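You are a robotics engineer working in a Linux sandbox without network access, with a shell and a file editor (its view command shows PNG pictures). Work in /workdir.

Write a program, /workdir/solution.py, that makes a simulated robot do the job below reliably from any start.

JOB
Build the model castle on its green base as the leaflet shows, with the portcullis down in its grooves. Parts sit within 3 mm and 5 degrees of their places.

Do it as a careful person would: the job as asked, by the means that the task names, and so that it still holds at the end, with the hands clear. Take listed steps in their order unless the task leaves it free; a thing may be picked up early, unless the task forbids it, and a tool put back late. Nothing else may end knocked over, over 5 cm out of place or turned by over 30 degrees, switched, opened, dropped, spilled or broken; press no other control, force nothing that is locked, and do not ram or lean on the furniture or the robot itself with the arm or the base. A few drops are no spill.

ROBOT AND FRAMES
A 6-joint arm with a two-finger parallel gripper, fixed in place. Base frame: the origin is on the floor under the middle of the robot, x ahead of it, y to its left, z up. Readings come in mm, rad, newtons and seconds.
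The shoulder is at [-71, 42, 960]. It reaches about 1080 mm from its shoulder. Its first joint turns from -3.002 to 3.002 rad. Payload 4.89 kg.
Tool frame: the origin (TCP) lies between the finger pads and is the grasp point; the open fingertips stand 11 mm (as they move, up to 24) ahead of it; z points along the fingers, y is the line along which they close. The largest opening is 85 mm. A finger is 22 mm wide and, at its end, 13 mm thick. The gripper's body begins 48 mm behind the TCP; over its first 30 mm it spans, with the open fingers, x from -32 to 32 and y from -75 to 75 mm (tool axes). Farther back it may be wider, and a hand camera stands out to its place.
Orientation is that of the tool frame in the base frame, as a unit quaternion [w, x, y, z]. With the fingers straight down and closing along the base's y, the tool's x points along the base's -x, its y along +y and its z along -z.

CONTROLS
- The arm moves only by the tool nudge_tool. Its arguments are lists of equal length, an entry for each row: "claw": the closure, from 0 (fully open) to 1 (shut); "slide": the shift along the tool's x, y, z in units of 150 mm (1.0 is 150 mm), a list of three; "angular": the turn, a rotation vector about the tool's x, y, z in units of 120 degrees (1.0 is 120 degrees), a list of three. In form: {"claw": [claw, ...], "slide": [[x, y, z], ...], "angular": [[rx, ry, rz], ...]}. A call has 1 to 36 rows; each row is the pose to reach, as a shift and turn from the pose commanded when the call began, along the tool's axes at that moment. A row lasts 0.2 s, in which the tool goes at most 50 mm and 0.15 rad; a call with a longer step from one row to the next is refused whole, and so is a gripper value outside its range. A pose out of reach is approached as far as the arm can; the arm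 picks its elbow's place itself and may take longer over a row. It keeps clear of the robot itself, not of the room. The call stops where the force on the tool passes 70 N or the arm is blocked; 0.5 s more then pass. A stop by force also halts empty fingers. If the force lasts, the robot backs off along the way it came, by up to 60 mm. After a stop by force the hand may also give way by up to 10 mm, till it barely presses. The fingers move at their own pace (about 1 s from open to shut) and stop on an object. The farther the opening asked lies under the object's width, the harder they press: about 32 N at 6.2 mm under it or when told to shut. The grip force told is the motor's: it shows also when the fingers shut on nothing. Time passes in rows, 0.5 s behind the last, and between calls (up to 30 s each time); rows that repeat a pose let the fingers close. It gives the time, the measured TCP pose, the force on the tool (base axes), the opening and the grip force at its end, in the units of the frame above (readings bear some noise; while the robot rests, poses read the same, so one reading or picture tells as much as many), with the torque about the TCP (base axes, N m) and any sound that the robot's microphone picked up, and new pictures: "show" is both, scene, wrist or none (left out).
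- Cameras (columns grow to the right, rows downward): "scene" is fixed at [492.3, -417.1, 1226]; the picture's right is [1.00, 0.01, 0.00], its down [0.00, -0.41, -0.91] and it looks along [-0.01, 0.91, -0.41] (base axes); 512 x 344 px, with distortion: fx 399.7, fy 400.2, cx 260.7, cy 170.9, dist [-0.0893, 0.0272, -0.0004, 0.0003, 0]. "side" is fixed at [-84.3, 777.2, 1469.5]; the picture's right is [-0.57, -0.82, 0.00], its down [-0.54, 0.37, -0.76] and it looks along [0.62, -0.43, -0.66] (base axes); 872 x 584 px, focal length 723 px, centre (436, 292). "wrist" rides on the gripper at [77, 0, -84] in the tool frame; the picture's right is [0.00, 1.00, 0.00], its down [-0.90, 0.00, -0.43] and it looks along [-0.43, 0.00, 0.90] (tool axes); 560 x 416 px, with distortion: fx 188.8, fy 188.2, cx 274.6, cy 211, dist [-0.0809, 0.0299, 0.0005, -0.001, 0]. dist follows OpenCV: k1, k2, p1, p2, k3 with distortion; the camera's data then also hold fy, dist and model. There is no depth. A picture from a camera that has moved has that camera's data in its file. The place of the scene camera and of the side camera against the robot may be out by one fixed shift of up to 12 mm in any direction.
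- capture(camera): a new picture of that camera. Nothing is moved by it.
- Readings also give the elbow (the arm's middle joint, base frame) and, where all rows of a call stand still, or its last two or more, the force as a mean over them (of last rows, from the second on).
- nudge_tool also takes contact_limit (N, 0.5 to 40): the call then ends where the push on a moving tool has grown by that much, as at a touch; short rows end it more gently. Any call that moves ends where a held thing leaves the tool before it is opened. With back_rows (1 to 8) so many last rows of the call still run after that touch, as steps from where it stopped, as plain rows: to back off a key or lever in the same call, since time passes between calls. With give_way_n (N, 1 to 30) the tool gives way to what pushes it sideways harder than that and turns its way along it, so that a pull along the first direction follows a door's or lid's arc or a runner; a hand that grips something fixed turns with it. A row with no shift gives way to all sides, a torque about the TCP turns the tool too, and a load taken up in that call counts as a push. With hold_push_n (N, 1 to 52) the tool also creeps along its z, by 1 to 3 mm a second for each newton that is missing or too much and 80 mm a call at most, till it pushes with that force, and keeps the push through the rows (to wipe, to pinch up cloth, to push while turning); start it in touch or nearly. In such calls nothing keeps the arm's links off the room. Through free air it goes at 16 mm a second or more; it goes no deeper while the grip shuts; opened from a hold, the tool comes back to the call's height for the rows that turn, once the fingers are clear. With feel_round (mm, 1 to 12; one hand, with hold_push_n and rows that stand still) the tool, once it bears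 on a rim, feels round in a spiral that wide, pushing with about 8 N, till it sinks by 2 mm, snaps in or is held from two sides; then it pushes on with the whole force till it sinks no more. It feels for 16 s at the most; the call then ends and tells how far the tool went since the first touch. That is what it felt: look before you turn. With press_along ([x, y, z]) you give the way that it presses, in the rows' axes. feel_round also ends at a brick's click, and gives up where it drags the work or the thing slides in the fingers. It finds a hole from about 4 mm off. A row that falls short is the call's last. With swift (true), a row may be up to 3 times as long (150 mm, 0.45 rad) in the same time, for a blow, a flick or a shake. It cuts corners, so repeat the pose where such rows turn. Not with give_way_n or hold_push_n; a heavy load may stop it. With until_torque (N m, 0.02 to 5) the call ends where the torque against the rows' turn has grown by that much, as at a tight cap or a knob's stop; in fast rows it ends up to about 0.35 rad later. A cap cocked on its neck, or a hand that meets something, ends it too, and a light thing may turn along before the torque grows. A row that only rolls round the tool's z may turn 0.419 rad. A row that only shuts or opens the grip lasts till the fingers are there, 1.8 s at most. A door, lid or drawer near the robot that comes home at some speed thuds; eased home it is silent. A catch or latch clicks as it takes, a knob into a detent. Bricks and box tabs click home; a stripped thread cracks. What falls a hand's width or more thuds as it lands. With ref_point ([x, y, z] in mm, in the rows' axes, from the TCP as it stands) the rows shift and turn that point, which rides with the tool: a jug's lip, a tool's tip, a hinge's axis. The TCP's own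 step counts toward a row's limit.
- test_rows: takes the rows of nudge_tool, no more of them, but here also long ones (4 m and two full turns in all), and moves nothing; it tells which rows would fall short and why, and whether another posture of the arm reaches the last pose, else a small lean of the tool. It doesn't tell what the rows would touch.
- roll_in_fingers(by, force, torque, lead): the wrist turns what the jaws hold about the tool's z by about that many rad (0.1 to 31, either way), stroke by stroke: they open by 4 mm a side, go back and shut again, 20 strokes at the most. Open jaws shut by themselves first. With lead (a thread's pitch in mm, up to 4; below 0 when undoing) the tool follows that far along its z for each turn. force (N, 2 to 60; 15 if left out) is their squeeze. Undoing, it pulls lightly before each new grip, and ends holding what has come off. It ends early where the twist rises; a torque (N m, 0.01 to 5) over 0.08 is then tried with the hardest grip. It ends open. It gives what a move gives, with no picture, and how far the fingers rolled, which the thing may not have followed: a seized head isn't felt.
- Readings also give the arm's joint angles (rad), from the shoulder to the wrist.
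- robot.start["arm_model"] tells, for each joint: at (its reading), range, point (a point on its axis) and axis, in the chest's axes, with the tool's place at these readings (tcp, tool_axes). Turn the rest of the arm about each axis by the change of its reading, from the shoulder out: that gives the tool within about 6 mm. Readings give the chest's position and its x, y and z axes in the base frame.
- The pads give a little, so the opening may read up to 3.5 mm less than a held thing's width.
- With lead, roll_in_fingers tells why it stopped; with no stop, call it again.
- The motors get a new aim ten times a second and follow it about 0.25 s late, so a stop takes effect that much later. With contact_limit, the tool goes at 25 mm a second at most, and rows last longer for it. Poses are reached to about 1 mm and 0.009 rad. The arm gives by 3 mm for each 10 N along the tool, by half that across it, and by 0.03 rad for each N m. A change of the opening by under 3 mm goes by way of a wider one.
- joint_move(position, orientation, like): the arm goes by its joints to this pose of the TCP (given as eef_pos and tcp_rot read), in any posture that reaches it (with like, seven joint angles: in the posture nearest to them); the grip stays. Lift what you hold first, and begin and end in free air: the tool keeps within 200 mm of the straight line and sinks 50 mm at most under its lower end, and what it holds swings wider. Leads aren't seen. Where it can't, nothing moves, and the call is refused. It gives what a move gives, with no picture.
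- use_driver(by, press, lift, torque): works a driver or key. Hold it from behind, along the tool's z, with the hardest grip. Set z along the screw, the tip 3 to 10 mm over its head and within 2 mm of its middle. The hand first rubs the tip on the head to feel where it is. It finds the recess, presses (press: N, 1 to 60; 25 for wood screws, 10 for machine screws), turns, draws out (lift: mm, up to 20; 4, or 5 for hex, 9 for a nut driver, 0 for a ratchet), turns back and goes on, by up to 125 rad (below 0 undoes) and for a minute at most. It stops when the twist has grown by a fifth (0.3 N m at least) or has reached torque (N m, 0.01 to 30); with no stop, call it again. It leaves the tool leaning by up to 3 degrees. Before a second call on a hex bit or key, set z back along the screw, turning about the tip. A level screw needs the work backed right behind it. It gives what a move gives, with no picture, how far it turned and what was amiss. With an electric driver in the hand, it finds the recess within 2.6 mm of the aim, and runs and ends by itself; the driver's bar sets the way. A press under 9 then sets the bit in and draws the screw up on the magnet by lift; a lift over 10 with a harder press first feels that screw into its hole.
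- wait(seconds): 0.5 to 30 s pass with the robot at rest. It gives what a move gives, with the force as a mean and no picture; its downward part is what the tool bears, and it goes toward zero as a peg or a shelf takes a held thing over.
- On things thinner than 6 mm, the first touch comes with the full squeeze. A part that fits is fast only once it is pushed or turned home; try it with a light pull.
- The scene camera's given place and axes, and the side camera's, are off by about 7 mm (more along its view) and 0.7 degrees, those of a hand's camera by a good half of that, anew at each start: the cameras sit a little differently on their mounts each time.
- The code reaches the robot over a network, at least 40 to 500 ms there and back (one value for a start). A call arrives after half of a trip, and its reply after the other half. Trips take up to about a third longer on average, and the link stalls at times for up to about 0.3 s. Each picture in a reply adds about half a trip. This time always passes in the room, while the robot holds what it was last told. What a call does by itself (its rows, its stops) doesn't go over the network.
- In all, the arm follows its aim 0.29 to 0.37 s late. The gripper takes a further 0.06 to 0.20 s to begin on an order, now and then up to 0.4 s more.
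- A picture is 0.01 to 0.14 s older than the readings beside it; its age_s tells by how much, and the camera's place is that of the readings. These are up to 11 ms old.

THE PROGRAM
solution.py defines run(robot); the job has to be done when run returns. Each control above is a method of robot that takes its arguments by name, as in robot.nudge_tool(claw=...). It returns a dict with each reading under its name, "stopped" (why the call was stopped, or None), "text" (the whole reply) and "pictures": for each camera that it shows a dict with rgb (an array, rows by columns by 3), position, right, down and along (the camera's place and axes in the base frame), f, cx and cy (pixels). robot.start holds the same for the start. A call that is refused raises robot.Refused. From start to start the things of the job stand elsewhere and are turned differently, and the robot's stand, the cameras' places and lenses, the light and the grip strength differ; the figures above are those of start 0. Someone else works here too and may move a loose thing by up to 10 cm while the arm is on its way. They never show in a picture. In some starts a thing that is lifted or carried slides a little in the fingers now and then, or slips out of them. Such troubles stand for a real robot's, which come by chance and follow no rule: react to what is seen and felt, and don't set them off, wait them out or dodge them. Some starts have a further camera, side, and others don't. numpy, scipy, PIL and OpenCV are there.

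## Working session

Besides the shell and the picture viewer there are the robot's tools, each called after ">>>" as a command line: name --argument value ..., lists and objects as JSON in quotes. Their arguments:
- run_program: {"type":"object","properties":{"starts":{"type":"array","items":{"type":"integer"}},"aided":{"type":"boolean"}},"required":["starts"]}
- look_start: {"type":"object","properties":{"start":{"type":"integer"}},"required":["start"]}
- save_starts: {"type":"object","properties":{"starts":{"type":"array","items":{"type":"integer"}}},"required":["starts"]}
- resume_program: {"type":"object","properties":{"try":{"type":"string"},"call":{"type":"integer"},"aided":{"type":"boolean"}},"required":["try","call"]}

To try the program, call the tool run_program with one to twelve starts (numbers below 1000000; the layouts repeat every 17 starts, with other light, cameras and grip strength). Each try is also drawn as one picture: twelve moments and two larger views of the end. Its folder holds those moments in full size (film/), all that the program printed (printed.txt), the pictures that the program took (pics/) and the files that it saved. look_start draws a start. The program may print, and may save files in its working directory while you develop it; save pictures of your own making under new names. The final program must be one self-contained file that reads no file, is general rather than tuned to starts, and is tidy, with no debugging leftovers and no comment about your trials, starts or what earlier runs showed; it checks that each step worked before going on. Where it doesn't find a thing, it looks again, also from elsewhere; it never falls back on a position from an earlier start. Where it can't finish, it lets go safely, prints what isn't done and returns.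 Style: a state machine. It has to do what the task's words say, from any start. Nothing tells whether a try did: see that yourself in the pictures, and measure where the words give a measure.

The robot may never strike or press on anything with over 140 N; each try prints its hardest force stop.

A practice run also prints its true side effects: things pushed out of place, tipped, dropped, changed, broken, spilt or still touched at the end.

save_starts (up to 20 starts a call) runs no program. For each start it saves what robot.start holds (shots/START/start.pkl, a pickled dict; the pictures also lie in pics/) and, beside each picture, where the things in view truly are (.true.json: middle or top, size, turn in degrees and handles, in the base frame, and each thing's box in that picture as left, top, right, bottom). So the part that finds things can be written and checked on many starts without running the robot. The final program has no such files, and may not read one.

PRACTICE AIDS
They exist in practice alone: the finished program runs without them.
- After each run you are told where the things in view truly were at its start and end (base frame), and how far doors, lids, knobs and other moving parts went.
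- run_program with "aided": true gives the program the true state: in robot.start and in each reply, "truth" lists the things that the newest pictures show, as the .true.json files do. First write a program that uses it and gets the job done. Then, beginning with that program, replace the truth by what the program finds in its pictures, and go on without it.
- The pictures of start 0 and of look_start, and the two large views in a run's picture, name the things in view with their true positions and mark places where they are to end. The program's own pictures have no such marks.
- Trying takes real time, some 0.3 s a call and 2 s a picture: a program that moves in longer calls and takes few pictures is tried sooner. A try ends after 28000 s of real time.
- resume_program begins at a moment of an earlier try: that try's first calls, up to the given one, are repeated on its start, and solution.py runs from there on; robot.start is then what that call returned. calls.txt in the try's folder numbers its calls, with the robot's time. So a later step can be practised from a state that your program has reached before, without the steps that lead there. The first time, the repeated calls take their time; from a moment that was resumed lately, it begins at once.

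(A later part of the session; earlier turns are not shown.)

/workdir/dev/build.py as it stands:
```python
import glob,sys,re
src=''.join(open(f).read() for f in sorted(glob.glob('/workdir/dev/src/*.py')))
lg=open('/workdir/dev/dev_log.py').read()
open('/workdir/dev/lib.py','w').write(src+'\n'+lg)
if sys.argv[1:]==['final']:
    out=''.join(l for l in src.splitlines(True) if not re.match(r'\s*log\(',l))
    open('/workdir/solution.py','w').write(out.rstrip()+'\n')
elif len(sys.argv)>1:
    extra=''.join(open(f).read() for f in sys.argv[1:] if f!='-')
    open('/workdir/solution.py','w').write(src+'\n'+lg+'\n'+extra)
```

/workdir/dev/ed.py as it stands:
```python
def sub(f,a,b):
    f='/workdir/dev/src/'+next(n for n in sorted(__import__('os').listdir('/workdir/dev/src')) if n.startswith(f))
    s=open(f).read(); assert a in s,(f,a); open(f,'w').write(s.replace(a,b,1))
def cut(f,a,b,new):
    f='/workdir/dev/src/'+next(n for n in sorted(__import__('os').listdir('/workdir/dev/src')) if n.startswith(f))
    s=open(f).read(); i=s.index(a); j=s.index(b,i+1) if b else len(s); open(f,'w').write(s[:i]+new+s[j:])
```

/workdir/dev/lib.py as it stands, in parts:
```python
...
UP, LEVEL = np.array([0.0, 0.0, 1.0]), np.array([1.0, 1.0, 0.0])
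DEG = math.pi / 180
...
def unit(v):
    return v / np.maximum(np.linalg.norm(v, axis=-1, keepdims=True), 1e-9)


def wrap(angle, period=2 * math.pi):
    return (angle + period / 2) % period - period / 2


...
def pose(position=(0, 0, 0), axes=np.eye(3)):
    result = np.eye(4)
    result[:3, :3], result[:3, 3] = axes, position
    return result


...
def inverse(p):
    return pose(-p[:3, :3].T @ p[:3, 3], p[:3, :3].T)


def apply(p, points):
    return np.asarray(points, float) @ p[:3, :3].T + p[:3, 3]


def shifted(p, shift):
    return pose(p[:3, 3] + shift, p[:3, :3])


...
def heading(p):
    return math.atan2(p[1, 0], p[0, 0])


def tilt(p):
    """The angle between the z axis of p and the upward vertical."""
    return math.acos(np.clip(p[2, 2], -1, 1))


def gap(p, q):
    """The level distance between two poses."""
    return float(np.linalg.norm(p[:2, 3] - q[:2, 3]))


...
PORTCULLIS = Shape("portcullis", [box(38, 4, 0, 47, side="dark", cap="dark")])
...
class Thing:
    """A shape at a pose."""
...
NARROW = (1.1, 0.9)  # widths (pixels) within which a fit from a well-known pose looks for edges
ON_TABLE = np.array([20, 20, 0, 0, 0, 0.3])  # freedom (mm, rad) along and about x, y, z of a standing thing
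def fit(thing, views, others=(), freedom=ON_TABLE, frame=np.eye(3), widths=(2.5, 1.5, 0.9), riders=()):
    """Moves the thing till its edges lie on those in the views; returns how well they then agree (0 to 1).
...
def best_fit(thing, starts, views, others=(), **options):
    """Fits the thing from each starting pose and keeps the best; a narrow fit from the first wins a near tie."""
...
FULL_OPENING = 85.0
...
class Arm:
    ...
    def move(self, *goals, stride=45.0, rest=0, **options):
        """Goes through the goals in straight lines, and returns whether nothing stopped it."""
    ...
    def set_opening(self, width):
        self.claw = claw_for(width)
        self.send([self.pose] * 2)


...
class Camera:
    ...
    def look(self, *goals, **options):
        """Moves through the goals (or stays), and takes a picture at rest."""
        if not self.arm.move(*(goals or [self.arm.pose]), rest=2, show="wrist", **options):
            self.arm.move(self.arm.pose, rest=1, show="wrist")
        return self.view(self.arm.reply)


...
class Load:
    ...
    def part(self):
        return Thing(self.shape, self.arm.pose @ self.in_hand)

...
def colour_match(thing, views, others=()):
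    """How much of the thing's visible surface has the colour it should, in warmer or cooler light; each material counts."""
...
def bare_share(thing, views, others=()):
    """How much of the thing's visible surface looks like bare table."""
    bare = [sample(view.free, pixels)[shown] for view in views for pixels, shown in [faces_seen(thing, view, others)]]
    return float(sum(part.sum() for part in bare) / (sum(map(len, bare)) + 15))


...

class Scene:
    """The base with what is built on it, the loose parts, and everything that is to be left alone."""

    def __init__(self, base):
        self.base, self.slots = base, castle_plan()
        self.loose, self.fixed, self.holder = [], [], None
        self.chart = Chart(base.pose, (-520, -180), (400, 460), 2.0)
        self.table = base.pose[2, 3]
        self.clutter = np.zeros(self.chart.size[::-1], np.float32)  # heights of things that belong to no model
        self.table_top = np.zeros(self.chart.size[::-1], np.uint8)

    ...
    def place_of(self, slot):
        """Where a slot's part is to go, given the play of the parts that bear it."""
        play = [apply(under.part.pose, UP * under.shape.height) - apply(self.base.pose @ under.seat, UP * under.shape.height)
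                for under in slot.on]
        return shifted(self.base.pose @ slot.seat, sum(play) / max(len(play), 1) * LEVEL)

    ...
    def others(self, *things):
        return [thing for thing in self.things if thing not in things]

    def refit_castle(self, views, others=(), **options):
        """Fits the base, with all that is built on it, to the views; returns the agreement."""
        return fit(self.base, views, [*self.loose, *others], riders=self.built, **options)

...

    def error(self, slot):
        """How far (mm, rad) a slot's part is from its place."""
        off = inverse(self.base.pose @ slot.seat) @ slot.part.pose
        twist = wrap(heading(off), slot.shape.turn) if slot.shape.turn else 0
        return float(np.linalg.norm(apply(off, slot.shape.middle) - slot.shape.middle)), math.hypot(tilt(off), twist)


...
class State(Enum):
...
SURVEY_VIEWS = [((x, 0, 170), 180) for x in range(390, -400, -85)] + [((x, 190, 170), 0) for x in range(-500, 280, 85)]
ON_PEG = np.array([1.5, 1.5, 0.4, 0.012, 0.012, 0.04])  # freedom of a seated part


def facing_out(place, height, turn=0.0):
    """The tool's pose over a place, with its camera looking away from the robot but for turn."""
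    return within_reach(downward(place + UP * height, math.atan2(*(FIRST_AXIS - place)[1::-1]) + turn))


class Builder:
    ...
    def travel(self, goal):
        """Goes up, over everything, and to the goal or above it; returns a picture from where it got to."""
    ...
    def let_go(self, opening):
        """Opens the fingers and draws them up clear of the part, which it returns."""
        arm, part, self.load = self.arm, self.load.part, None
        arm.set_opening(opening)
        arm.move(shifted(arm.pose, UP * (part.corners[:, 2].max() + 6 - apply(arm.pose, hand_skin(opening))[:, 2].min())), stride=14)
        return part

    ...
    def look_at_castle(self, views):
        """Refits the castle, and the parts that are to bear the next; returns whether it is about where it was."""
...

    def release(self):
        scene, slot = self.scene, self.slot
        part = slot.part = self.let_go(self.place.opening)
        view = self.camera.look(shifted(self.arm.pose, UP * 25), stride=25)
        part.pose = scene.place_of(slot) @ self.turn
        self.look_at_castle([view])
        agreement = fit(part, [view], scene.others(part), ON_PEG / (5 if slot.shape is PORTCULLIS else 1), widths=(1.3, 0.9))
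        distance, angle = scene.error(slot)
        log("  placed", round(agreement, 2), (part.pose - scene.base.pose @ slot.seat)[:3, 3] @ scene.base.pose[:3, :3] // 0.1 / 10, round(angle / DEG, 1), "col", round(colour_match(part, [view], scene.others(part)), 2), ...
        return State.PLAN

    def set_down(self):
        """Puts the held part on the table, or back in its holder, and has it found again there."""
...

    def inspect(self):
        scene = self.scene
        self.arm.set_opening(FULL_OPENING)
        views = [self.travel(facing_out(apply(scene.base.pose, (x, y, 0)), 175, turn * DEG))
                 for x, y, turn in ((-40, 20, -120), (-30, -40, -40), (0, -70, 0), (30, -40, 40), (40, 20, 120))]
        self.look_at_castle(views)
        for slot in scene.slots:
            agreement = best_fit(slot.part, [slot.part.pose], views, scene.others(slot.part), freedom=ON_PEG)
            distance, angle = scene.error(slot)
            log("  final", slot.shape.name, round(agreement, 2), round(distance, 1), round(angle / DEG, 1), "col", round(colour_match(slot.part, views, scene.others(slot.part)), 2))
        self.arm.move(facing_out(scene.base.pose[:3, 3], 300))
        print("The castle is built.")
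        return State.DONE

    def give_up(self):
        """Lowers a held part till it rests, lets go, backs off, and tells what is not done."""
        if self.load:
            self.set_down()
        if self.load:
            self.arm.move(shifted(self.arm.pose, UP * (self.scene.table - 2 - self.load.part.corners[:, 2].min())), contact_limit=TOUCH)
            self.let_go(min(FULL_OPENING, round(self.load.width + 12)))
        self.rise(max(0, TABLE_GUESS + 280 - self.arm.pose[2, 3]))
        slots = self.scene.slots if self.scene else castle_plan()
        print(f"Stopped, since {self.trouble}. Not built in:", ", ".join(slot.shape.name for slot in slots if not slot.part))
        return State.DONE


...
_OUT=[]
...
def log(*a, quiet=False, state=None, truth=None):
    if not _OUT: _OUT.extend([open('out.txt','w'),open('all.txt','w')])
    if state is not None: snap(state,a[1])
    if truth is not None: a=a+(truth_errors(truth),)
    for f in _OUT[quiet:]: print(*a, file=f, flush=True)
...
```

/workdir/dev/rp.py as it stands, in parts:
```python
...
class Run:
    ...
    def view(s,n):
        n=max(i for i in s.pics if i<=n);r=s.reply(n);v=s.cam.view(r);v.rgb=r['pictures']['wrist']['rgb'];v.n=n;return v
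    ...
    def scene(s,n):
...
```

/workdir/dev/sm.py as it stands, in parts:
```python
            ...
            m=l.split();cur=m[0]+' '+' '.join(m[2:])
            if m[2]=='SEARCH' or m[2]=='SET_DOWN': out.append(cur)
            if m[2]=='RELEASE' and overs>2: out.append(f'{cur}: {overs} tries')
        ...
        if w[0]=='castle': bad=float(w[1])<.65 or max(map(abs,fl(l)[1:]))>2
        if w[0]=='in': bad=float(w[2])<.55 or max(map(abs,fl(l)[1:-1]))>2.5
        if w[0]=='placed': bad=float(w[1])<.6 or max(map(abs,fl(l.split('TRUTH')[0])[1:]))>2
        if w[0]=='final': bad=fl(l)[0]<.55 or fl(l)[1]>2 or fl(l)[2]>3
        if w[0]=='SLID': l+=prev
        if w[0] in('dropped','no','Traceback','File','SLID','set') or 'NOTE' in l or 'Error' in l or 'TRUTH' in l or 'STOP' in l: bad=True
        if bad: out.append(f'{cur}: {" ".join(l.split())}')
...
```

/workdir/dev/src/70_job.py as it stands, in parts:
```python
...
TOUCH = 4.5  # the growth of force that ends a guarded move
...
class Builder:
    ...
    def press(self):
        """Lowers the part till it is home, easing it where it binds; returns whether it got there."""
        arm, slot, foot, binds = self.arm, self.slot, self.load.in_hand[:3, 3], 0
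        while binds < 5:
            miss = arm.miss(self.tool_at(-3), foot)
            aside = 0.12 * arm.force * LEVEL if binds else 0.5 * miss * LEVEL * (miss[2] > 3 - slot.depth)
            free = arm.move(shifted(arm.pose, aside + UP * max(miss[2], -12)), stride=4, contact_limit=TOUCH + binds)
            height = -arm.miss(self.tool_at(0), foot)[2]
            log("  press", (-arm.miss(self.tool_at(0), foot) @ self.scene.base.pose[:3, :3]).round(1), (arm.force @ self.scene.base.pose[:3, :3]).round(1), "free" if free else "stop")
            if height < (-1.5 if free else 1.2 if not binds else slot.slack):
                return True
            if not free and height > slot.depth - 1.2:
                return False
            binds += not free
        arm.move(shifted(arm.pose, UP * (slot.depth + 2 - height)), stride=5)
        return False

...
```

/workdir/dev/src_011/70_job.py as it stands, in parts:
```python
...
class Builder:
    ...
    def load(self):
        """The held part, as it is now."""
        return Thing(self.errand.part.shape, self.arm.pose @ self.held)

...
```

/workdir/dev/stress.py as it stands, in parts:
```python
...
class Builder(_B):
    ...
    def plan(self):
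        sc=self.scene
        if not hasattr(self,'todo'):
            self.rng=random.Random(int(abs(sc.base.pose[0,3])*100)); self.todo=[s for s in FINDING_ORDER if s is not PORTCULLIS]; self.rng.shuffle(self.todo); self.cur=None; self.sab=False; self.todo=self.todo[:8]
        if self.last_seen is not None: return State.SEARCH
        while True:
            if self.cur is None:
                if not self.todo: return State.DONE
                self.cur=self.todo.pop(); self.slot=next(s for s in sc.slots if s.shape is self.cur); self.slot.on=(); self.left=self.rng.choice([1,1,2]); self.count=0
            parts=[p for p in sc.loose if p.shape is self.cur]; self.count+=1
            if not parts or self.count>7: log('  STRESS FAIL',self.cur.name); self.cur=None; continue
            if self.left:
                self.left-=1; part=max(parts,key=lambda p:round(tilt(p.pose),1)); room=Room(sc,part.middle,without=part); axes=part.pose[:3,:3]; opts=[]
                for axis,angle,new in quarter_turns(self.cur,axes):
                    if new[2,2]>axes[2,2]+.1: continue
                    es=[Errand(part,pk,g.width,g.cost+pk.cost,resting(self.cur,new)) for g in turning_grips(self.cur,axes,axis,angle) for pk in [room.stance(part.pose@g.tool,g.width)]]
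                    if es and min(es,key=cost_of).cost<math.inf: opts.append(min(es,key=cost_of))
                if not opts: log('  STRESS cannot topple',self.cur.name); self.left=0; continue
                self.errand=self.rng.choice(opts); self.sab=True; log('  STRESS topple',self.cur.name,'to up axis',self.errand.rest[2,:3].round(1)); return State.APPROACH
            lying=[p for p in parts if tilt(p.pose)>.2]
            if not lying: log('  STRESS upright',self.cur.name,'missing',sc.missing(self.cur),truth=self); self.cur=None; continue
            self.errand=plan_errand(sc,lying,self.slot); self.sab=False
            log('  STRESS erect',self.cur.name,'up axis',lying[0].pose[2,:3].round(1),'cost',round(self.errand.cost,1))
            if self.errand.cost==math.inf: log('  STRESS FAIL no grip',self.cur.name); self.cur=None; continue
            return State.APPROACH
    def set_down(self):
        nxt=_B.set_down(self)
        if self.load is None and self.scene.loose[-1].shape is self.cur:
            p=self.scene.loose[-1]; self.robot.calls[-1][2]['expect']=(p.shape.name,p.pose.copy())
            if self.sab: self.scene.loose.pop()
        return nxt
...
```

View /workdir/v/a.png

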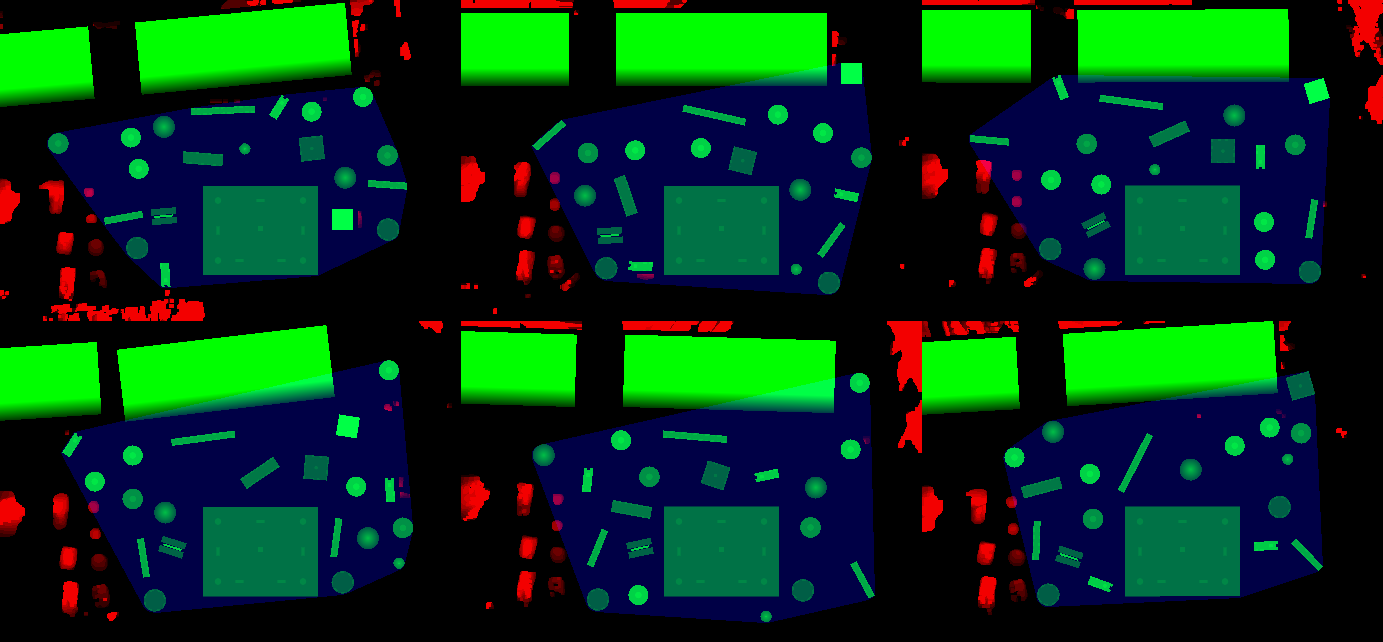

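```bash
cd /workdir/dev; grep -h -B1 RELEASE ../runs/012*/out.txt | grep press | awk '{print $NF}' | sort | uniq -c; cat > t38.py <<'E'
from rp import *
lib._OUT[0]=open('/tmp/o.txt','w')
LOOSE=np.array([2,2,2,.05,.05,.05])
def check(part,views,O,seat,depth):
    t=Thing(part.shape,seat);a=fit(t,views,O,ON_PEG,widths=(1.3,.9))
    u=Thing(part.shape,seat);st=[shifted(seat,UP*h) for h in (4,7.5)]
    b=best_fit(u,st,views,O,freedom=LOOSE)
    return a,b,(u.middle-apply(seat,part.shape.middle)),tilt(u.pose)/DEG
out=[]
for d in sys.argv[2:]:
    R=Run('012_start'+d);sn=R.snaps
    for i,x in enumerate(sn[:-1]):
        if x['state']!='RELEASE': continue
        n=sn[i+1]['n'];S=R.scene(n+.1) if sn[i+1]['state']=='PLAN' else None
        y=sn[i+1];slot=S.slots[x['slot']];p=slot.part;O=S.others(p);v=R.view(n)
        seat=p.pose.copy();seat[:3,3]=S.place_of(slot)[:3,3]
        out.append((d,n,p.shape.name,check(p,[v],O,seat,7),check(p,[v],O,shifted(seat,[1.2,-1,-6.5]),7)))
pickle.dump(out,open(sys.argv[1],'wb'))
E
(python3 t38.py /tmp/c.pkl 19 24 29 33 25 & python3 t38.py /tmp/d.pkl 3 10 13 18 31; wait); cat > t39.py <<'E'
import pickle,numpy as np,collections
D=pickle.load(open('/tmp/c.pkl','rb'))+pickle.load(open('/tmp/d.pkl','rb'));G=collections.defaultdict(list)
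for d,n,nm,g,b in D: G[nm].append((g[0],g[1]-g[0],g[2][2],np.linalg.norm(g[2]),g[3],b[0],b[1]-b[0],b[2][2]))
np.set_printoptions(suppress=True,linewidth=200,precision=2)
for k,v in G.items():
    v=np.array(v);hi=v[:,3]>3
    print(f'{k:11s} n={len(v)} seated agr min {v[:,0].min():.2f}; gain where off>3: {np.sort(v[hi,1])[::-1][:4]} | raised: agr max {v[:,5].max():.2f} gain {np.sort(v[:,6])[:4]} z {np.sort(v[:,7])[:3]}')
E
python3 t39.py
```

```text
      2 free
    155 stop
keep        n=10 seated agr min 0.82; gain where off>3: [] | raised: agr max 0.86 gain [0.01 0.01 0.01 0.02] z [4.8  5.57 5.59]
tall drum   n=39 seated agr min 0.82; gain where off>3: [] | raised: agr max 0.90 gain [0.   0.   0.01 0.01] z [4.05 4.14 4.24]
long wall   n=9 seated agr min 0.63; gain where off>3: [ 0.03  0.   -0.   -0.  ] | raised: agr max 0.69 gain [0.01 0.02 0.02 0.05] z [5.11 5.44 5.52]
short wall  n=18 seated agr min 0.58; gain where off>3: [0.01 0.01 0.01 0.  ] | raised: agr max 0.66 gain [0.01 0.02 0.02 0.03] z [5.53 5.6  5.69]
gate pier   n=17 seated agr min 0.73; gain where off>3: [0.01 0.01 0.   0.  ] | raised: agr max 0.81 gain [0.   0.01 0.01 0.01] z [5.15 5.73 6.04]
portcullis  n=8 seated agr min 0.70; gain where off>3: [0.04 0.02 0.01 0.01] | raised: agr max 0.77 gain [0.   0.01 0.02 0.02] z [4.4  4.56 4.63]
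lintel      n=7 seated agr min 0.60; gain where off>3: [0.05 0.04 0.02 0.02] | raised: agr max 0.69 gain [0.02 0.02 0.03 0.04] z [5.29 6.37 6.77]
battlement  n=13 seated agr min 0.64; gain where off>3: [] | raised: agr max 0.75 gain [-0.02 -0.02 -0.01 -0.01] z [3.22 3.65 3.88]
short drum  n=12 seated agr min 0.82; gain where off>3: [] | raised: agr max 0.89 gain [-0.  0.  0.  0.] z [1.97 2.37 2.49]
cone roof   n=12 seated agr min 0.89; gain where off>3: [0.01 0.01 0.01 0.01] | raised: agr max 0.89 gain [0.01 0.01 0.03 0.03] z [3.84 4.44 4.81]
keep roof   n=6 seated agr min 0.66; gain where off>3: [] | raised: agr max 0.71 gain [0.02 0.04 0.04 0.04] z [5.73 6.07 6.25]
turret      n=6 seated agr min 0.83; gain where off>3: [-0.02] | raised: agr max 0.91 gain [-0.01 -0.01 -0.   -0.  ] z [3.35 3.72 3.82]
```

```bash
cd /workdir/dev; cat > t38.py <<'E'
from rp import *
lib._OUT[0]=open('/tmp/o.txt','w')
LOOSE=np.array([2,2,2,.03,.03,.05])
def check(part,views,O,seat):
    t=Thing(part.shape,seat);a=fit(t,views,O,ON_PEG,widths=(1.3,.9));e=np.linalg.norm(t.middle-apply(seat,part.shape.middle))
    if len(views)==1: return a,e,tilt(t.pose)/DEG
    u=Thing(part.shape,seat);st=[shifted(seat,UP*h) for h in (0,4,7.5)]
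    b=best_fit(u,st,views,O,freedom=LOOSE)
    return a,e,b,np.linalg.norm(u.middle-apply(seat,part.shape.middle)),tilt(u.pose)/DEG,bare_share(t,views,O),colour_match(t,views,O)
one=[];many=[]
for d in sys.argv[2:]:
    R=Run('012_start'+d);sn=R.snaps
    for i,x in enumerate(sn):
        if x['state']=='RELEASE':
            n=sn[i+1]['n'];S=R.scene(n+.1);slot=S.slots[x['slot']];p=slot.part;O=S.others(p);v=R.view(n)
            seat=p.pose.copy();seat[:3,3]=S.place_of(slot)[:3,3]
            one.append((p.shape.name,check(p,[v],O,seat)+check(p,[v],O,shifted(seat,[0,0,-6.5]))))
        if x['state']=='INSPECT':
            S=R.scene(x['n']+.1);V=[R.view(n) for n in R.pics if n>x['n']];S.refit_castle(V,freedom=ON_TABLE/5)
            for slot in S.slots:
                p=slot.part;O=S.others(p);seat=p.pose.copy();seat[:3,3]=(S.base.pose@slot.seat)[:3,3]
                many.append((p.shape.name,check(p,V,O,seat)+check(p,V,O,shifted(seat,[0,0,-6.5]))))
pickle.dump((one,many),open(sys.argv[1],'wb'))
E
(python3 t38.py /tmp/c.pkl 19 24 29 25 & python3 t38.py /tmp/d.pkl 3 10 33 31; wait); cat > t39.py <<'E'
import pickle,numpy as np,collections
A,B=pickle.load(open('/tmp/c.pkl','rb')),pickle.load(open('/tmp/d.pkl','rb'))
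np.set_printoptions(suppress=True,linewidth=200,precision=2)
def grp(D):
    G=collections.defaultdict(list)
    for nm,v in D: G[nm].append(v)
    return [(k,np.array(v)) for k,v in G.items()]
for k,v in grp(A[0]+B[0]): print(f'{k:11s} seated agr>{v[:,0].min():.2f} err {np.sort(v[:,1])[::-1][:3]} | raised agr {np.sort(v[:,3])[[0,-1]]} err {np.sort(v[:,4])[:4]}')
for k,v in grp(A[1]+B[1]): print(f'{k:11s} seated agr>{v[:,0].min():.2f} err<{v[:,1].max():.1f} free err {np.sort(v[:,3])[::-1][:3]} tilt<{v[:,4].max():.1f} gain<{(v[:,2]-v[:,0]).max():.2f} bare<{v[:,5].max():.2f} col>{v[:,6].min():.2f}| raised agr<{v[:,7].max():.2f} gain {np.sort(v[:,9]-v[:,7])[:3]} err {np.sort(v[:,10])[:2]}')
E
python3 t39.py
```

```text
keep        seated agr>0.83 err [0.81 0.53 0.45] | raised agr [0.8  0.86] err [2.77 2.78 2.8  3.03]
tall drum   seated agr>0.82 err [1.23 1.2  1.17] | raised agr [0.81 0.9 ] err [0.76 1.87 2.15 2.16]
long wall   seated agr>0.63 err [1.12 0.7  0.65] | raised agr [0.58 0.67] err [0.92 0.96 1.26 1.32]
short wall  seated agr>0.58 err [0.98 0.74 0.74] | raised agr [0.54 0.66] err [2.05 2.09 2.12 2.3 ]
gate pier   seated agr>0.73 err [0.92 0.75 0.68] | raised agr [0.6  0.81] err [1.25 1.47 1.54 1.64]
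portcullis  seated agr>0.70 err [1.1  0.75 0.69] | raised agr [0.65 0.77] err [0.01 0.24 0.51 0.57]
lintel      seated agr>0.60 err [0.52 0.48 0.48] | raised agr [0.55 0.69] err [1.55 1.85 1.93 2.48]
battlement  seated agr>0.64 err [0.62 0.58 0.48] | raised agr [0.66 0.75] err [2.46 2.5  2.69 2.74]
short drum  seated agr>0.82 err [1.1  0.95 0.94] | raised agr [0.85 0.89] err [2.47 2.63 2.91 3.1 ]
cone roof   seated agr>0.89 err [1.79 1.56 1.45] | raised agr [0.86 0.89] err [1.13 1.41 1.51 1.62]
keep roof   seated agr>0.66 err [0.82 0.73 0.64] | raised agr [0.62 0.71] err [1.59 1.67 2.11 2.19]
turret      seated agr>0.83 err [0.74 0.69 0.45] | raised agr [0.88 0.91] err [2.13 2.31 2.44 2.5 ]
keep        seated agr>0.68 err<0.6 free err [3.74 0.75 0.75] tilt<1.0 gain<0.05 bare<0.04 col>0.76| raised agr<0.68 gain [0.04 0.04 0.06] err [4.02 4.04]
tall drum   seated agr>0.65 err<1.1 free err [7.47 6.79 5.17] tilt<3.0 gain<0.14 bare<0.03 col>0.57| raised agr<0.77 gain [0.   0.   0.01] err [3.85 3.85]
long wall   seated agr>0.69 err<0.8 free err [1.62 1.17 0.82] tilt<1.2 gain<0.00 bare<0.01 col>0.83| raised agr<0.71 gain [0.03 0.03 0.03] err [4.74 5.32]
short wall  seated agr>0.66 err<0.9 free err [1.04 1.03 1.  ] tilt<1.8 gain<0.02 bare<0.01 col>0.66| raised agr<0.68 gain [0.04 0.05 0.05] err [5.28 5.39]
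gate pier   seated agr>0.71 err<0.7 free err [1.09 1.03 0.89] tilt<2.0 gain<0.02 bare<0.01 col>0.72| raised agr<0.68 gain [0.05 0.05 0.06] err [4.45 4.54]
portcullis  seated agr>0.65 err<1.2 free err [9.81 9.52 9.36] tilt<1.1 gain<0.24 bare<0.00 col>0.80| raised agr<0.00 gain [0.84 0.84 0.86] err [12.34 13.45]
lintel      seated agr>0.69 err<0.7 free err [0.82 0.75 0.62] tilt<1.8 gain<0.01 bare<0.00 col>0.90| raised agr<0.73 gain [0.01 0.01 0.01] err [5.75 5.81]
battlement  seated agr>0.64 err<1.0 free err [1.32 0.9  0.84] tilt<1.7 gain<0.00 bare<0.00 col>0.66| raised agr<0.69 gain [0.02 0.02 0.03] err [5.43 5.61]
short drum  seated agr>0.76 err<2.1 free err [4.81 4.33 3.79] tilt<6.0 gain<0.06 bare<0.02 col>0.54| raised agr<0.82 gain [-0.05  0.    0.01] err [1.88 2.37]
cone roof   seated agr>0.84 err<1.3 free err [1.46 1.18 1.04] tilt<1.2 gain<0.03 bare<0.00 col>0.69| raised agr<0.81 gain [0.04 0.05 0.05] err [5.55 5.66]
keep roof   seated agr>0.68 err<1.0 free err [1.35 1.19 0.91] tilt<0.9 gain<0.00 bare<0.00 col>0.93| raised agr<0.69 gain [0.02 0.02 0.02] err [5.21 5.39]
turret      seated agr>0.89 err<0.9 free err [1.12 1.09 0.98] tilt<1.3 gain<0.00 bare<0.01 col>0.84| raised agr<0.89 gain [0.02 0.02 0.02] err [5.32 5.44]
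```

```bash
cd /workdir/dev; grep -B7 -A3 RELEASE ../runs/012*/out.txt | grep -B6 -A4 -E "press.*free$" | grep -B6 -A3 "RELEASE" | awk -F'out.txt' '{print $2}' | grep -B6 -A2 -E "press \[.* -[12]\.[0-9]\].*free" | cut -c1-130 | head -30; cat > e10.py <<'E'
from ed import *
cut('60','    def error(self, slot):',None,'''    def uncovered(self):
        """The slots whose parts are built in and have nothing over them."""
        built = [slot for slot in self.slots if slot.part]
        return [slot for slot in built if not any(gap(slot.seat, other.seat) < 42 and other.seat[2, 3] > slot.seat[2, 3] for other in built)]

    def is_seated(self, slot, views):
        """Measures a built-in part in the views, and returns whether it sits in its place."""
        part, others, seat = slot.part, self.others(slot.part), self.base.pose @ slot.seat
        free = Thing(part.shape, part.pose)
        agreement = best_fit(free, [shifted(part.pose, UP * height) for height in (0, 4, 7.5)], views, others, freedom=OFF_PEG)
        off = inverse(seat) @ free.pose
        distance = np.linalg.norm(apply(off, part.shape.middle) - part.shape.middle)
        angle = math.hypot(tilt(off), wrap(heading(off), part.shape.turn) if part.shape.turn else 0)
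        seated = agreement > 0.55 + 0.6 * bare_share(free, views, others) and distance < 3 and angle < 5 * DEG
        log("  placed" if seated else "  NOTE off", part.shape.name, round(agreement, 2), ((free.middle - apply(seat, part.shape.middle)) @ self.base.pose[:3, :3]).round(1), round(angle / DEG, 1))
        if seated:
            fit(part, views, others, ON_PEG / (5 if part.shape is PORTCULLIS else 1), widths=NARROW)
        else:
            part.pose = free.pose
        return seated


''')
sub('60','''

class Scene:''','''
ON_PEG = np.array([1.5, 1.5, 0.4, 0.012, 0.012, 0.04])  # freedom of a seated part
OFF_PEG = np.array([2, 2, 2, 0.03, 0.03, 0.05])  # and of one that may not be


class Scene:''')
sub('70','''ON_PEG = np.array([1.5, 1.5, 0.4, 0.012, 0.012, 0.04])  # freedom of a seated part
''','')
cut('70','    def release(self):','    def set_down','''    def release(self):
        """Lets go, and measures the part from two sides."""
        arm, scene, slot = self.arm, self.scene, self.slot
        slot.part = self.let_go(self.place.opening)
        slot.part.pose = scene.place_of(slot) @ self.turn
        views = [self.camera.look(shifted(arm.pose, UP * 25), stride=25)]
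        views.append(self.travel(shifted(arm.pose, -80 * unit(arm.pose[:3, 0] * LEVEL))))
        self.look_at_castle(views)
        log(quiet=True, truth=self)
        return State.PLAN if scene.is_seated(slot, views) else State.INSPECT

''')
cut('70','    def inspect(self):','    def give_up','''    def inspect(self):
        """Measures the castle from all round. A part that is not in its place counts as loose again."""
        scene = self.scene
        self.arm.set_opening(FULL_OPENING)
        views = [self.travel(facing_out(apply(scene.base.pose, (x, y, 0)), 175, turn * DEG))
                 for x, y, turn in ((-40, 20, -120), (-30, -40, -40), (0, -70, 0), (30, -40, 40), (40, 20, 120))]
        self.look_at_castle(views)
        for slot in scene.uncovered():
            if not scene.is_seated(slot, views):
                scene.loose.append(slot.part)
                self.last_seen, slot.part = slot.part.middle, None
        if not all(slot.part for slot in scene.slots):
            return State.PLAN
        self.arm.move(facing_out(scene.base.pose[:3, 3], 300))
        print("The castle is built.")
        return State.DONE

''')
E
python3 e10.py; sed -i 's/self.todo=self.todo\[:8\]/self.todo=[s for s in self.todo if s not in (LONG_WALL,CONE)][:7]/' stress.py; python3 build.py -
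```

```text
-  press [-0.4 -1.6  0. ] [-4.4 -2.7  5.6] free
-  press [-0.4 -1.6 -0.1] [-4.5 -5.1 10.9] free
-  press [-0.4 -1.4 -0.1] [-3.9 -4.5 15.7] free
-  press [-0.4 -1.5 -0.2] [-2.8 -3.  20.8] free
-  press [-0.3 -1.4 -0.2] [-2.2 -3.  28.6] free
-  press [-0.2 -1.  -2.3] [-1.6 -1.2 30.3] free
:[118] 273s RELEASE tall drum
-  castle 0.85 [ 0.2 -0.1] -0.1
--

-  press [0.5 0.  4.2] [-0.   0.7 -2.1] stop
-  press [0.  0.4 0.1] [ 1.6 -3.   3.9] free
-  press [-0.   0.3  0.1] [ 0.4 -5.1  8.7] free
-  press [ 0.   0.4 -0. ] [-1.6 -4.6 15.5] free
-  press [-0.   0.7 -0.1] [ 0.4 -3.2 21.2] free
-  press [ 0.   1.  -1.8] [-0.1 -6.2 25.1] free
:[56] 143s RELEASE keep
-  castle 0.87 [0.4 0.1] 0.0
```

```bash
cd /workdir/dev; cat > e11.py <<'E'
from ed import *
sub('70','''stride=4, contact_limit=TOUCH + binds)
''','''stride=4, contact_limit=TOUCH + binds) \\
                and arm.force[2] < TOUCH + binds
''')
sub('70','if height < (-1.5 if free else 1.2 if not binds else slot.slack):','if height < (0.5 if free else slot.slack if binds else 1.2):')
E
python3 e11.py; sed -i "s/if w\[0\]=='placed': .*/if w[0]=='placed': bad=fl(l)[0]<.6 or max(map(abs,fl(l)[1:]))>2/; s/if w\[0\]=='SLID': l+=prev/pass/; s/bad=float(w\[2\])<.55 or max(map(abs,fl(l)\[1:-1\]))>2.5/bad=float(w[2])<.55 or max(map(abs,fl(l)[1:7]))>2.5/; s/'SLID','set')/'SLID','confirm')/; s/m\[2\]=='SEARCH' or m\[2\]=='SET_DOWN'/m[2]=='SEARCH'/" sm.py; sed -i 's/log(quiet=True, truth=self)/log(" ", truth=self)/' src/70_job.py; python3 build.py -
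```

```text
(no output)
```

>>> run_program --starts '[13,18,25,31,7,8,11,12]' --aided true

```text
start 13: the program ran to its end; ended at 1175 s after 544 calls; force stops 0; side effects: none; picture: runs/015_start13/film.png
truly, at the start (base frame, mm): castle base middle [540.0, 66.0, 752.0], turned -94.0 degrees; tall tower drum middle [701.0, 388.0, 768.0], turned 166.0 degrees; tall tower drum middle [748.0, 308.0, 768.0], turned -115.0 degrees; tall tower drum middle [884.0, -214.0, 768.0], turned 14.0 degrees; tall tower drum middle [656.0, -134.0, 768.0], turned -117.0 degrees; short tower drum middle [661.0, 314.0, 757.0], turned 10.0 degrees; red cone roof middle [630.0, 251.0, 761.0], turned -92.0 degrees; round battlement middle [456.0, 284.0, 749.0], turned 60.0 degrees; short castle wall middle [543.0, 301.0, 761.0], turned -175.0 degrees; gate pier middle [777.0, 427.0, 767.0], turned 144.0 degrees; short tower drum middle [568.0, -221.0, 757.0], turned 35.0 degrees; red cone roof middle [552.0, -150.0, 761.0], turned 145.0 degrees; round battlement middle [467.0, -94.0, 749.0], turned -1.0 degrees; short castle wall middle [557.0, -87.0, 761.0], turned -12.0 degrees; gate pier middle [645.0, -200.0, 767.0], turned -179.0 degrees; long castle wall middle [773.0, 165.0, 761.0], turned -86.0 degrees
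truly, at the end (base frame, mm): castle base middle [540.0, 66.0, 752.0], turned -94.0 degrees; tall tower drum middle [474.0, -15.0, 786.0], turned 151.0 degrees; tall tower drum middle [594.0, -23.0, 786.0], turned -143.0 degrees; tall tower drum middle [605.0, 147.0, 786.0], turned 31.0 degrees; tall tower drum middle [486.0, 155.0, 786.0], turned -73.0 degrees; short tower drum middle [594.0, -23.0, 825.0], turned -51.0 degrees; red cone roof middle [606.0, 146.0, 857.0], turned -108.0 degrees; round battlement middle [485.0, 155.0, 817.0], turned 86.0 degrees; short castle wall middle [545.0, 151.0, 779.0], turned 176.0 degrees; gate pier middle [483.0, 110.0, 785.0], turned 85.0 degrees; short tower drum middle [605.0, 146.0, 825.0], turned 65.0 degrees; red cone roof middle [594.0, -22.0, 857.0], turned 161.0 degrees; round battlement middle [474.0, -15.0, 817.0], turned 42.0 degrees; short castle wall middle [534.0, -19.0, 779.0], turned -4.0 degrees; gate pier middle [477.0, 30.0, 785.0], turned -93.0 degrees; long castle wall middle [600.0, 62.0, 779.0], turned -94.0 degrees
The castle is built.

start 18: the program ran to its end; ended at 1549 s after 600 calls; force stops 0; side effects: none; picture: runs/015_start18/film.png
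truly, at the start (base frame, mm): castle base middle [478.0, 425.0, 752.0], turned -45.0 degrees; tall tower drum middle [364.0, 682.0, 768.0], turned -68.0 degrees; tall tower drum middle [429.0, 605.0, 768.0], turned 176.0 degrees; tall tower drum middle [605.0, 321.0, 768.0], turned 144.0 degrees; tall tower drum middle [553.0, 266.0, 768.0], turned 173.0 degrees; short tower drum middle [466.0, 682.0, 757.0], turned 21.0 degrees; red cone roof middle [299.0, 495.0, 761.0], turned 107.0 degrees; round battlement middle [265.0, 586.0, 749.0], turned -99.0 degrees; short castle wall middle [334.0, 826.0, 761.0], turned 130.0 degrees; gate pier middle [509.0, 799.0, 767.0], turned -115.0 degrees; short tower drum middle [758.0, 385.0, 757.0], turned 38.0 degrees; red cone roof middle [714.0, 513.0, 761.0], turned -44.0 degrees; round battlement middle [599.0, 185.0, 749.0], turned -54.0 degrees; short castle wall middle [677.0, 257.0, 761.0], turned 36.0 degrees; gate pier middle [693.0, 418.0, 767.0], turned 43.0 degrees; long castle wall middle [587.0, 678.0, 761.0], turned -53.0 degrees
truly, at the end (base frame, mm): castle base middle [478.0, 425.0, 752.0], turned -45.0 degrees; tall tower drum middle [495.0, 322.0, 786.0], turned -128.0 degrees; tall tower drum middle [375.0, 443.0, 786.0], turned 165.0 degrees; tall tower drum middle [581.0, 407.0, 786.0], turned 161.0 degrees; tall tower drum middle [460.0, 528.0, 786.0], turned -155.0 degrees; short tower drum middle [460.0, 527.0, 825.0], turned 20.0 degrees; red cone roof middle [581.0, 406.0, 857.0], turned 121.0 degrees; round battlement middle [495.0, 322.0, 817.0], turned -134.0 degrees; short castle wall middle [538.0, 364.0, 779.0], turned 45.0 degrees; gate pier middle [463.0, 354.0, 785.0], turned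 -45.0 degrees; short tower drum middle [581.0, 407.0, 825.0], turned 53.0 degrees; red cone roof middle [460.0, 528.0, 857.0], turned -30.0 degrees; round battlement middle [375.0, 443.0, 817.0], turned -90.0 degrees; short castle wall middle [417.0, 485.0, 779.0], turned 45.0 degrees; gate pier middle [407.0, 411.0, 785.0], turned 135.0 degrees; long castle wall middle [520.0, 468.0, 779.0], turned -45.0 degrees
The castle is built.

start 25: the program ran to its end; ended at 1231 s after 561 calls; force stops 0; side effects: none; picture: runs/015_start25/film.png
truly, at the start (base frame, mm): castle base middle [554.0, 425.0, 752.0], turned -50.0 degrees; tall tower drum middle [494.0, 691.0, 768.0], turned 132.0 degrees; tall tower drum middle [532.0, 743.0, 768.0], turned -161.0 degrees; tall tower drum middle [802.0, 498.0, 768.0], turned 129.0 degrees; tall tower drum middle [890.0, 437.0, 768.0], turned 58.0 degrees; short tower drum middle [429.0, 847.0, 757.0], turned 128.0 degrees; red cone roof middle [590.0, 706.0, 761.0], turned -144.0 degrees; round battlement middle [370.0, 592.0, 749.0], turned 34.0 degrees; short castle wall middle [399.0, 652.0, 761.0], turned -39.0 degrees; gate pier middle [364.0, 514.0, 767.0], turned 43.0 degrees; short tower drum middle [831.0, 325.0, 757.0], turned -127.0 degrees; red cone roof middle [744.0, 362.0, 761.0], turned -138.0 degrees; round battlement middle [718.0, 229.0, 749.0], turned -16.0 degrees; short castle wall middle [786.0, 287.0, 761.0], turned 125.0 degrees; gate pier middle [767.0, 553.0, 767.0], turned -172.0 degrees; long castle wall middle [689.0, 634.0, 761.0], turned -49.0 degrees
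truly, at the end (base frame, mm): castle base middle [554.0, 425.0, 752.0], turned -50.0 degrees; tall tower drum middle [655.0, 398.0, 786.0], turned 103.0 degrees; tall tower drum middle [545.0, 528.0, 786.0], turned -174.0 degrees; tall tower drum middle [453.0, 451.0, 786.0], turned -173.0 degrees; tall tower drum middle [562.0, 321.0, 786.0], turned 70.0 degrees; short tower drum middle [654.0, 398.0, 825.0], turned 100.0 degrees; red cone roof middle [545.0, 528.0, 857.0], turned -144.0 degrees; round battlement middle [453.0, 451.0, 817.0], turned -50.0 degrees; short castle wall middle [499.0, 489.0, 779.0], turned -140.0 degrees; gate pier middle [534.0, 355.0, 785.0], turned -50.0 degrees; short tower drum middle [545.0, 528.0, 825.0], turned -96.0 degrees; red cone roof middle [654.0, 398.0, 857.0], turned -139.0 degrees; round battlement middle [562.0, 321.0, 817.0], turned -140.0 degrees; short castle wall middle [608.0, 359.0, 779.0], turned -140.0 degrees; gate pier middle [482.0, 416.0, 785.0], turned 130.0 degrees; long castle wall middle [600.0, 463.0, 779.0], turned -50.0 degrees
The castle is built.

start 31: the program ran to its end; ended at 344 s after 137 calls; force stops 0; side effects: none; picture: runs/015_start31/film.png
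truly, at the start (base frame, mm): castle base middle [489.0, 437.0, 752.0], turned -43.0 degrees; tall tower drum middle [496.0, 737.0, 768.0], turned -161.0 degrees; tall tower drum middle [308.0, 488.0, 768.0], turned -3.0 degrees; tall tower drum middle [922.0, 492.0, 768.0], turned -82.0 degrees; tall tower drum middle [817.0, 408.0, 768.0], turned -156.0 degrees; short tower drum middle [487.0, 645.0, 757.0], turned 100.0 degrees; red cone roof middle [363.0, 821.0, 761.0], turned -24.0 degrees; round battlement middle [243.0, 537.0, 749.0], turned 167.0 degrees; short castle wall middle [313.0, 613.0, 761.0], turned 24.0 degrees; gate pier middle [393.0, 725.0, 767.0], turned -139.0 degrees; short tower drum middle [652.0, 350.0, 757.0], turned 24.0 degrees; red cone roof middle [714.0, 401.0, 761.0], turned -105.0 degrees; round battlement middle [554.0, 269.0, 749.0], turned -95.0 degrees; short castle wall middle [655.0, 203.0, 761.0], turned 76.0 degrees; gate pier middle [660.0, 485.0, 767.0], turned -31.0 degrees; long castle wall middle [608.0, 640.0, 761.0], turned -48.0 degrees
truly, at the end (base frame, mm): castle base middle [489.0, 437.0, 752.0], turned -43.0 degrees; tall tower drum middle [386.0, 452.0, 786.0], turned -161.0 degrees; tall tower drum middle [593.0, 423.0, 786.0], turned -18.0 degrees; tall tower drum middle [974.0, 548.0, 768.0], turned -85.0 degrees; tall tower drum middle [469.0, 540.0, 786.0], turned -127.0 degrees; short tower drum middle [487.0, 645.0, 757.0], turned 100.0 degrees; red cone roof middle [363.0, 821.0, 761.0], turned -24.0 degrees; round battlement middle [243.0, 537.0, 749.0], turned 167.0 degrees; short castle wall middle [313.0, 613.0, 761.0], turned 24.0 degrees; gate pier middle [393.0, 725.0, 767.0],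 turned -139.0 degrees; short tower drum middle [652.0, 350.0, 757.0], turned 24.0 degrees; red cone roof middle [714.0, 401.0, 761.0], turned -105.0 degrees; round battlement middle [554.0, 269.0, 749.0], turned -95.0 degrees; short castle wall middle [655.0, 203.0, 761.0], turned 76.0 degrees; gate pier middle [660.0, 485.0, 767.0], turned -31.0 degrees; long castle wall middle [608.0, 640.0, 761.0], turned -48.0 degrees
Stopped, since there is no way to take hold of the tall drum. Not built in: tall drum, long wall, short wall, short wall, gate pier, gate pier, portcullis, lintel, battlement, battlement, short drum, short drum, cone roof, cone roof, keep roof, turret

start 7: the program ran to its end; ended at 1221 s after 568 calls; force stops 0; side effects: none; picture: runs/015_start7/film.png
truly, at the start (base frame, mm): castle base middle [590.0, 393.0, 752.0], turned -45.0 degrees; tall tower drum middle [639.0, 674.0, 768.0], turned 35.0 degrees; tall tower drum middle [462.0, 621.0, 768.0], turned -171.0 degrees; tall tower drum middle [870.0, 461.0, 768.0], turned -171.0 degrees; tall tower drum middle [929.0, 390.0, 768.0], turned -5.0 degrees; short tower drum middle [507.0, 760.0, 757.0], turned 102.0 degrees; red cone roof middle [575.0, 617.0, 761.0], turned -173.0 degrees; round battlement middle [416.0, 461.0, 749.0], turned -36.0 degrees; short castle wall middle [413.0, 582.0, 761.0], turned 146.0 degrees; gate pier middle [499.0, 556.0, 767.0], turned -178.0 degrees; short tower drum middle [874.0, 342.0, 757.0], turned -39.0 degrees; red cone roof middle [810.0, 364.0, 761.0], turned -45.0 degrees; round battlement middle [747.0, 183.0, 749.0], turned -25.0 degrees; short castle wall middle [823.0, 244.0, 761.0], turned -7.0 degrees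; gate pier middle [760.0, 339.0, 767.0], turned -25.0 degrees; long castle wall middle [770.0, 547.0, 761.0], turned 153.0 degrees
truly, at the end (base frame, mm): castle base middle [590.0, 393.0, 752.0], turned -45.0 degrees; tall tower drum middle [692.0, 375.0, 786.0], turned 4.0 degrees; tall tower drum middle [572.0, 495.0, 786.0], turned 175.0 degrees; tall tower drum middle [487.0, 410.0, 786.0], turned -170.0 degrees; tall tower drum middle [608.0, 290.0, 786.0], turned -5.0 degrees; short tower drum middle [693.0, 375.0, 825.0], turned 72.0 degrees; red cone roof middle [572.0, 495.0, 857.0], turned 168.0 degrees; round battlement middle [608.0, 290.0, 817.0], turned -90.0 degrees; short castle wall middle [650.0, 332.0, 779.0], turned -135.0 degrees; gate pier middle [520.0, 379.0, 785.0], turned 135.0 degrees; short tower drum middle [572.0, 495.0, 825.0], turned -25.0 degrees; red cone roof middle [693.0, 375.0, 857.0], turned -91.0 degrees; round battlement middle [487.0, 411.0, 817.0], turned -90.0 degrees; short castle wall middle [530.0, 453.0, 779.0], turned 45.0 degrees; gate pier middle [576.0, 322.0, 785.0], turned -45.0 degrees; long castle wall middle [632.0, 435.0, 779.0], turned 135.0 degrees
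The castle is built.

start 8: the program ran to its end; ended at 1515 s after 561 calls; force stops 0; side effects: none; picture: runs/015_start8/film.png
truly, at the start (base frame, mm): castle base middle [554.0, 425.0, 752.0], turned -50.0 degrees; tall tower drum middle [494.0, 691.0, 768.0], turned 132.0 degrees; tall tower drum middle [532.0, 743.0, 768.0], turned -161.0 degrees; tall tower drum middle [802.0, 498.0, 768.0], turned 129.0 degrees; tall tower drum middle [890.0, 437.0, 768.0], turned 58.0 degrees; short tower drum middle [429.0, 847.0, 757.0], turned 128.0 degrees; red cone roof middle [590.0, 706.0, 761.0], turned -144.0 degrees; round battlement middle [370.0, 592.0, 749.0], turned 34.0 degrees; short castle wall middle [399.0, 652.0, 761.0], turned -39.0 degrees; gate pier middle [364.0, 514.0, 767.0], turned 43.0 degrees; short tower drum middle [831.0, 325.0, 757.0], turned -127.0 degrees; red cone roof middle [743.0, 362.0, 761.0], turned -138.0 degrees; round battlement middle [718.0, 229.0, 749.0], turned -16.0 degrees; short castle wall middle [786.0, 287.0, 761.0], turned 125.0 degrees; gate pier middle [767.0, 553.0, 767.0], turned -172.0 degrees; long castle wall middle [689.0, 634.0, 761.0], turned -49.0 degrees
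truly, at the end (base frame, mm): castle base middle [554.0, 425.0, 752.0], turned -50.0 degrees; tall tower drum middle [545.0, 528.0, 786.0], turned 118.0 degrees; tall tower drum middle [654.0, 398.0, 786.0], turned 170.0 degrees; tall tower drum middle [453.0, 451.0, 786.0], turned -174.0 degrees; tall tower drum middle [562.0, 321.0, 786.0], turned 72.0 degrees; short tower drum middle [654.0, 399.0, 825.0], turned 97.0 degrees; red cone roof middle [654.0, 399.0, 857.0], turned -161.0 degrees; round battlement middle [453.0, 451.0, 817.0], turned -50.0 degrees; short castle wall middle [500.0, 490.0, 779.0], turned -140.0 degrees; gate pier middle [534.0, 355.0, 785.0], turned -51.0 degrees; short tower drum middle [545.0, 528.0, 825.0], turned -97.0 degrees; red cone roof middle [545.0, 528.0, 857.0], turned -125.0 degrees; round battlement middle [562.0, 322.0, 817.0], turned -50.0 degrees; short castle wall middle [609.0, 359.0, 779.0], turned -140.0 degrees; gate pier middle [482.0, 417.0, 785.0], turned 130.0 degrees; long castle wall middle [601.0, 463.0, 779.0], turned -50.0 degrees
The castle is built.

start 11: the program ran to its end; ended at 1213 s after 550 calls; force stops 0; side effects: none; picture: runs/015_start11/film.png
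truly, at the start (base frame, mm): castle base middle [484.0, 286.0, 752.0], turned -45.0 degrees; tall tower drum middle [372.0, 633.0, 768.0], turned -155.0 degrees; tall tower drum middle [500.0, 599.0, 768.0], turned 4.0 degrees; tall tower drum middle [888.0, 290.0, 768.0], turned -58.0 degrees; tall tower drum middle [796.0, 257.0, 768.0], turned -64.0 degrees; short tower drum middle [315.0, 354.0, 757.0], turned -125.0 degrees; red cone roof middle [553.0, 547.0, 761.0], turned -89.0 degrees; round battlement middle [250.0, 402.0, 749.0], turned 52.0 degrees; short castle wall middle [308.0, 506.0, 761.0], turned 60.0 degrees; gate pier middle [618.0, 432.0, 767.0], turned 32.0 degrees; short tower drum middle [766.0, 174.0, 757.0], turned -25.0 degrees; red cone roof middle [704.0, 242.0, 761.0], turned -24.0 degrees; round battlement middle [604.0, 45.0, 749.0], turned -36.0 degrees; short castle wall middle [673.0, 137.0, 761.0], turned 0.0 degrees; gate pier middle [574.0, 385.0, 767.0], turned 101.0 degrees; long castle wall middle [731.0, 405.0, 761.0], turned 130.0 degrees
truly, at the end (base frame, mm): castle base middle [484.0, 286.0, 752.0], turned -45.0 degrees; tall tower drum middle [382.0, 304.0, 786.0], turned 175.0 degrees; tall tower drum middle [466.0, 389.0, 786.0], turned 3.0 degrees; tall tower drum middle [587.0, 268.0, 786.0], turned -58.0 degrees; tall tower drum middle [502.0, 184.0, 786.0], turned -51.0 degrees; short tower drum middle [587.0, 269.0, 825.0], turned -107.0 degrees; red cone roof middle [466.0, 388.0, 857.0], turned -90.0 degrees; round battlement middle [381.0, 304.0, 817.0], turned -45.0 degrees; short castle wall middle [544.0, 226.0, 779.0], turned 45.0 degrees; gate pier middle [414.0, 273.0, 785.0], turned 135.0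 degrees; short tower drum middle [466.0, 389.0, 825.0], turned 6.0 degrees; red cone roof middle [586.0, 269.0, 857.0], turned -29.0 degrees; round battlement middle [502.0, 184.0, 817.0], turned -90.0 degrees; short castle wall middle [424.0, 347.0, 779.0], turned 45.0 degrees; gate pier middle [470.0, 216.0, 785.0], turned -45.0 degrees; long castle wall middle [527.0, 329.0, 779.0], turned -45.0 degrees
The castle is built.

start 12: the program ran to its end; ended at 1281 s after 538 calls; force stops 0; side effects: none; picture: runs/015_start12/film.png
truly, at the start (base frame, mm): castle base middle [512.0, 471.0, 752.0], turned -45.0 degrees; tall tower drum middle [453.0, 854.0, 768.0], turned 142.0 degrees; tall tower drum middle [417.0, 793.0, 768.0], turned 118.0 degrees; tall tower drum middle [715.0, 410.0, 768.0], turned -50.0 degrees; tall tower drum middle [853.0, 461.0, 768.0], turned 5.0 degrees; short tower drum middle [500.0, 715.0, 757.0], turned -173.0 degrees; red cone roof middle [558.0, 632.0, 761.0], turned 88.0 degrees; round battlement middle [448.0, 661.0, 749.0], turned 47.0 degrees; short castle wall middle [315.0, 639.0, 761.0], turned 77.0 degrees; gate pier middle [524.0, 829.0, 767.0], turned -121.0 degrees; short tower drum middle [770.0, 321.0, 757.0], turned -58.0 degrees; red cone roof middle [782.0, 542.0, 761.0], turned 134.0 degrees; round battlement middle [692.0, 267.0, 749.0], turned 114.0 degrees; short castle wall middle [615.0, 320.0, 761.0], turned -38.0 degrees; gate pier middle [569.0, 275.0, 767.0], turned -12.0 degrees; long castle wall middle [608.0, 713.0, 761.0], turned 118.0 degrees
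truly, at the end (base frame, mm): castle base middle [512.0, 471.0, 752.0], turned -45.0 degrees; tall tower drum middle [529.0, 369.0, 786.0], turned 144.0 degrees; tall tower drum middle [494.0, 574.0, 786.0], turned 102.0 degrees; tall tower drum middle [615.0, 454.0, 786.0], turned -49.0 degrees; tall tower drum middle [409.0, 489.0, 786.0], turned 34.0 degrees; short tower drum middle [615.0, 454.0, 825.0], turned 172.0 degrees; red cone roof middle [494.0, 574.0, 857.0], turned 135.0 degrees; round battlement middle [409.0, 489.0, 817.0], turned -45.0 degrees; short castle wall middle [451.0, 531.0, 779.0], turned 45.0 degrees; gate pier middle [498.0, 400.0, 785.0], turned -44.0 degrees; short tower drum middle [494.0, 575.0, 825.0], turned -27.0 degrees; red cone roof middle [614.0, 454.0, 857.0], turned 120.0 degrees; round battlement middle [529.0, 369.0, 817.0], turned 90.0 degrees; short castle wall middle [571.0, 411.0, 779.0], turned 45.0 degrees; gate pier middle [441.0, 457.0, 785.0], turned 135.0 degrees; long castle wall middle [554.0, 514.0, 779.0], turned -45.0 degrees
The castle is built.
```

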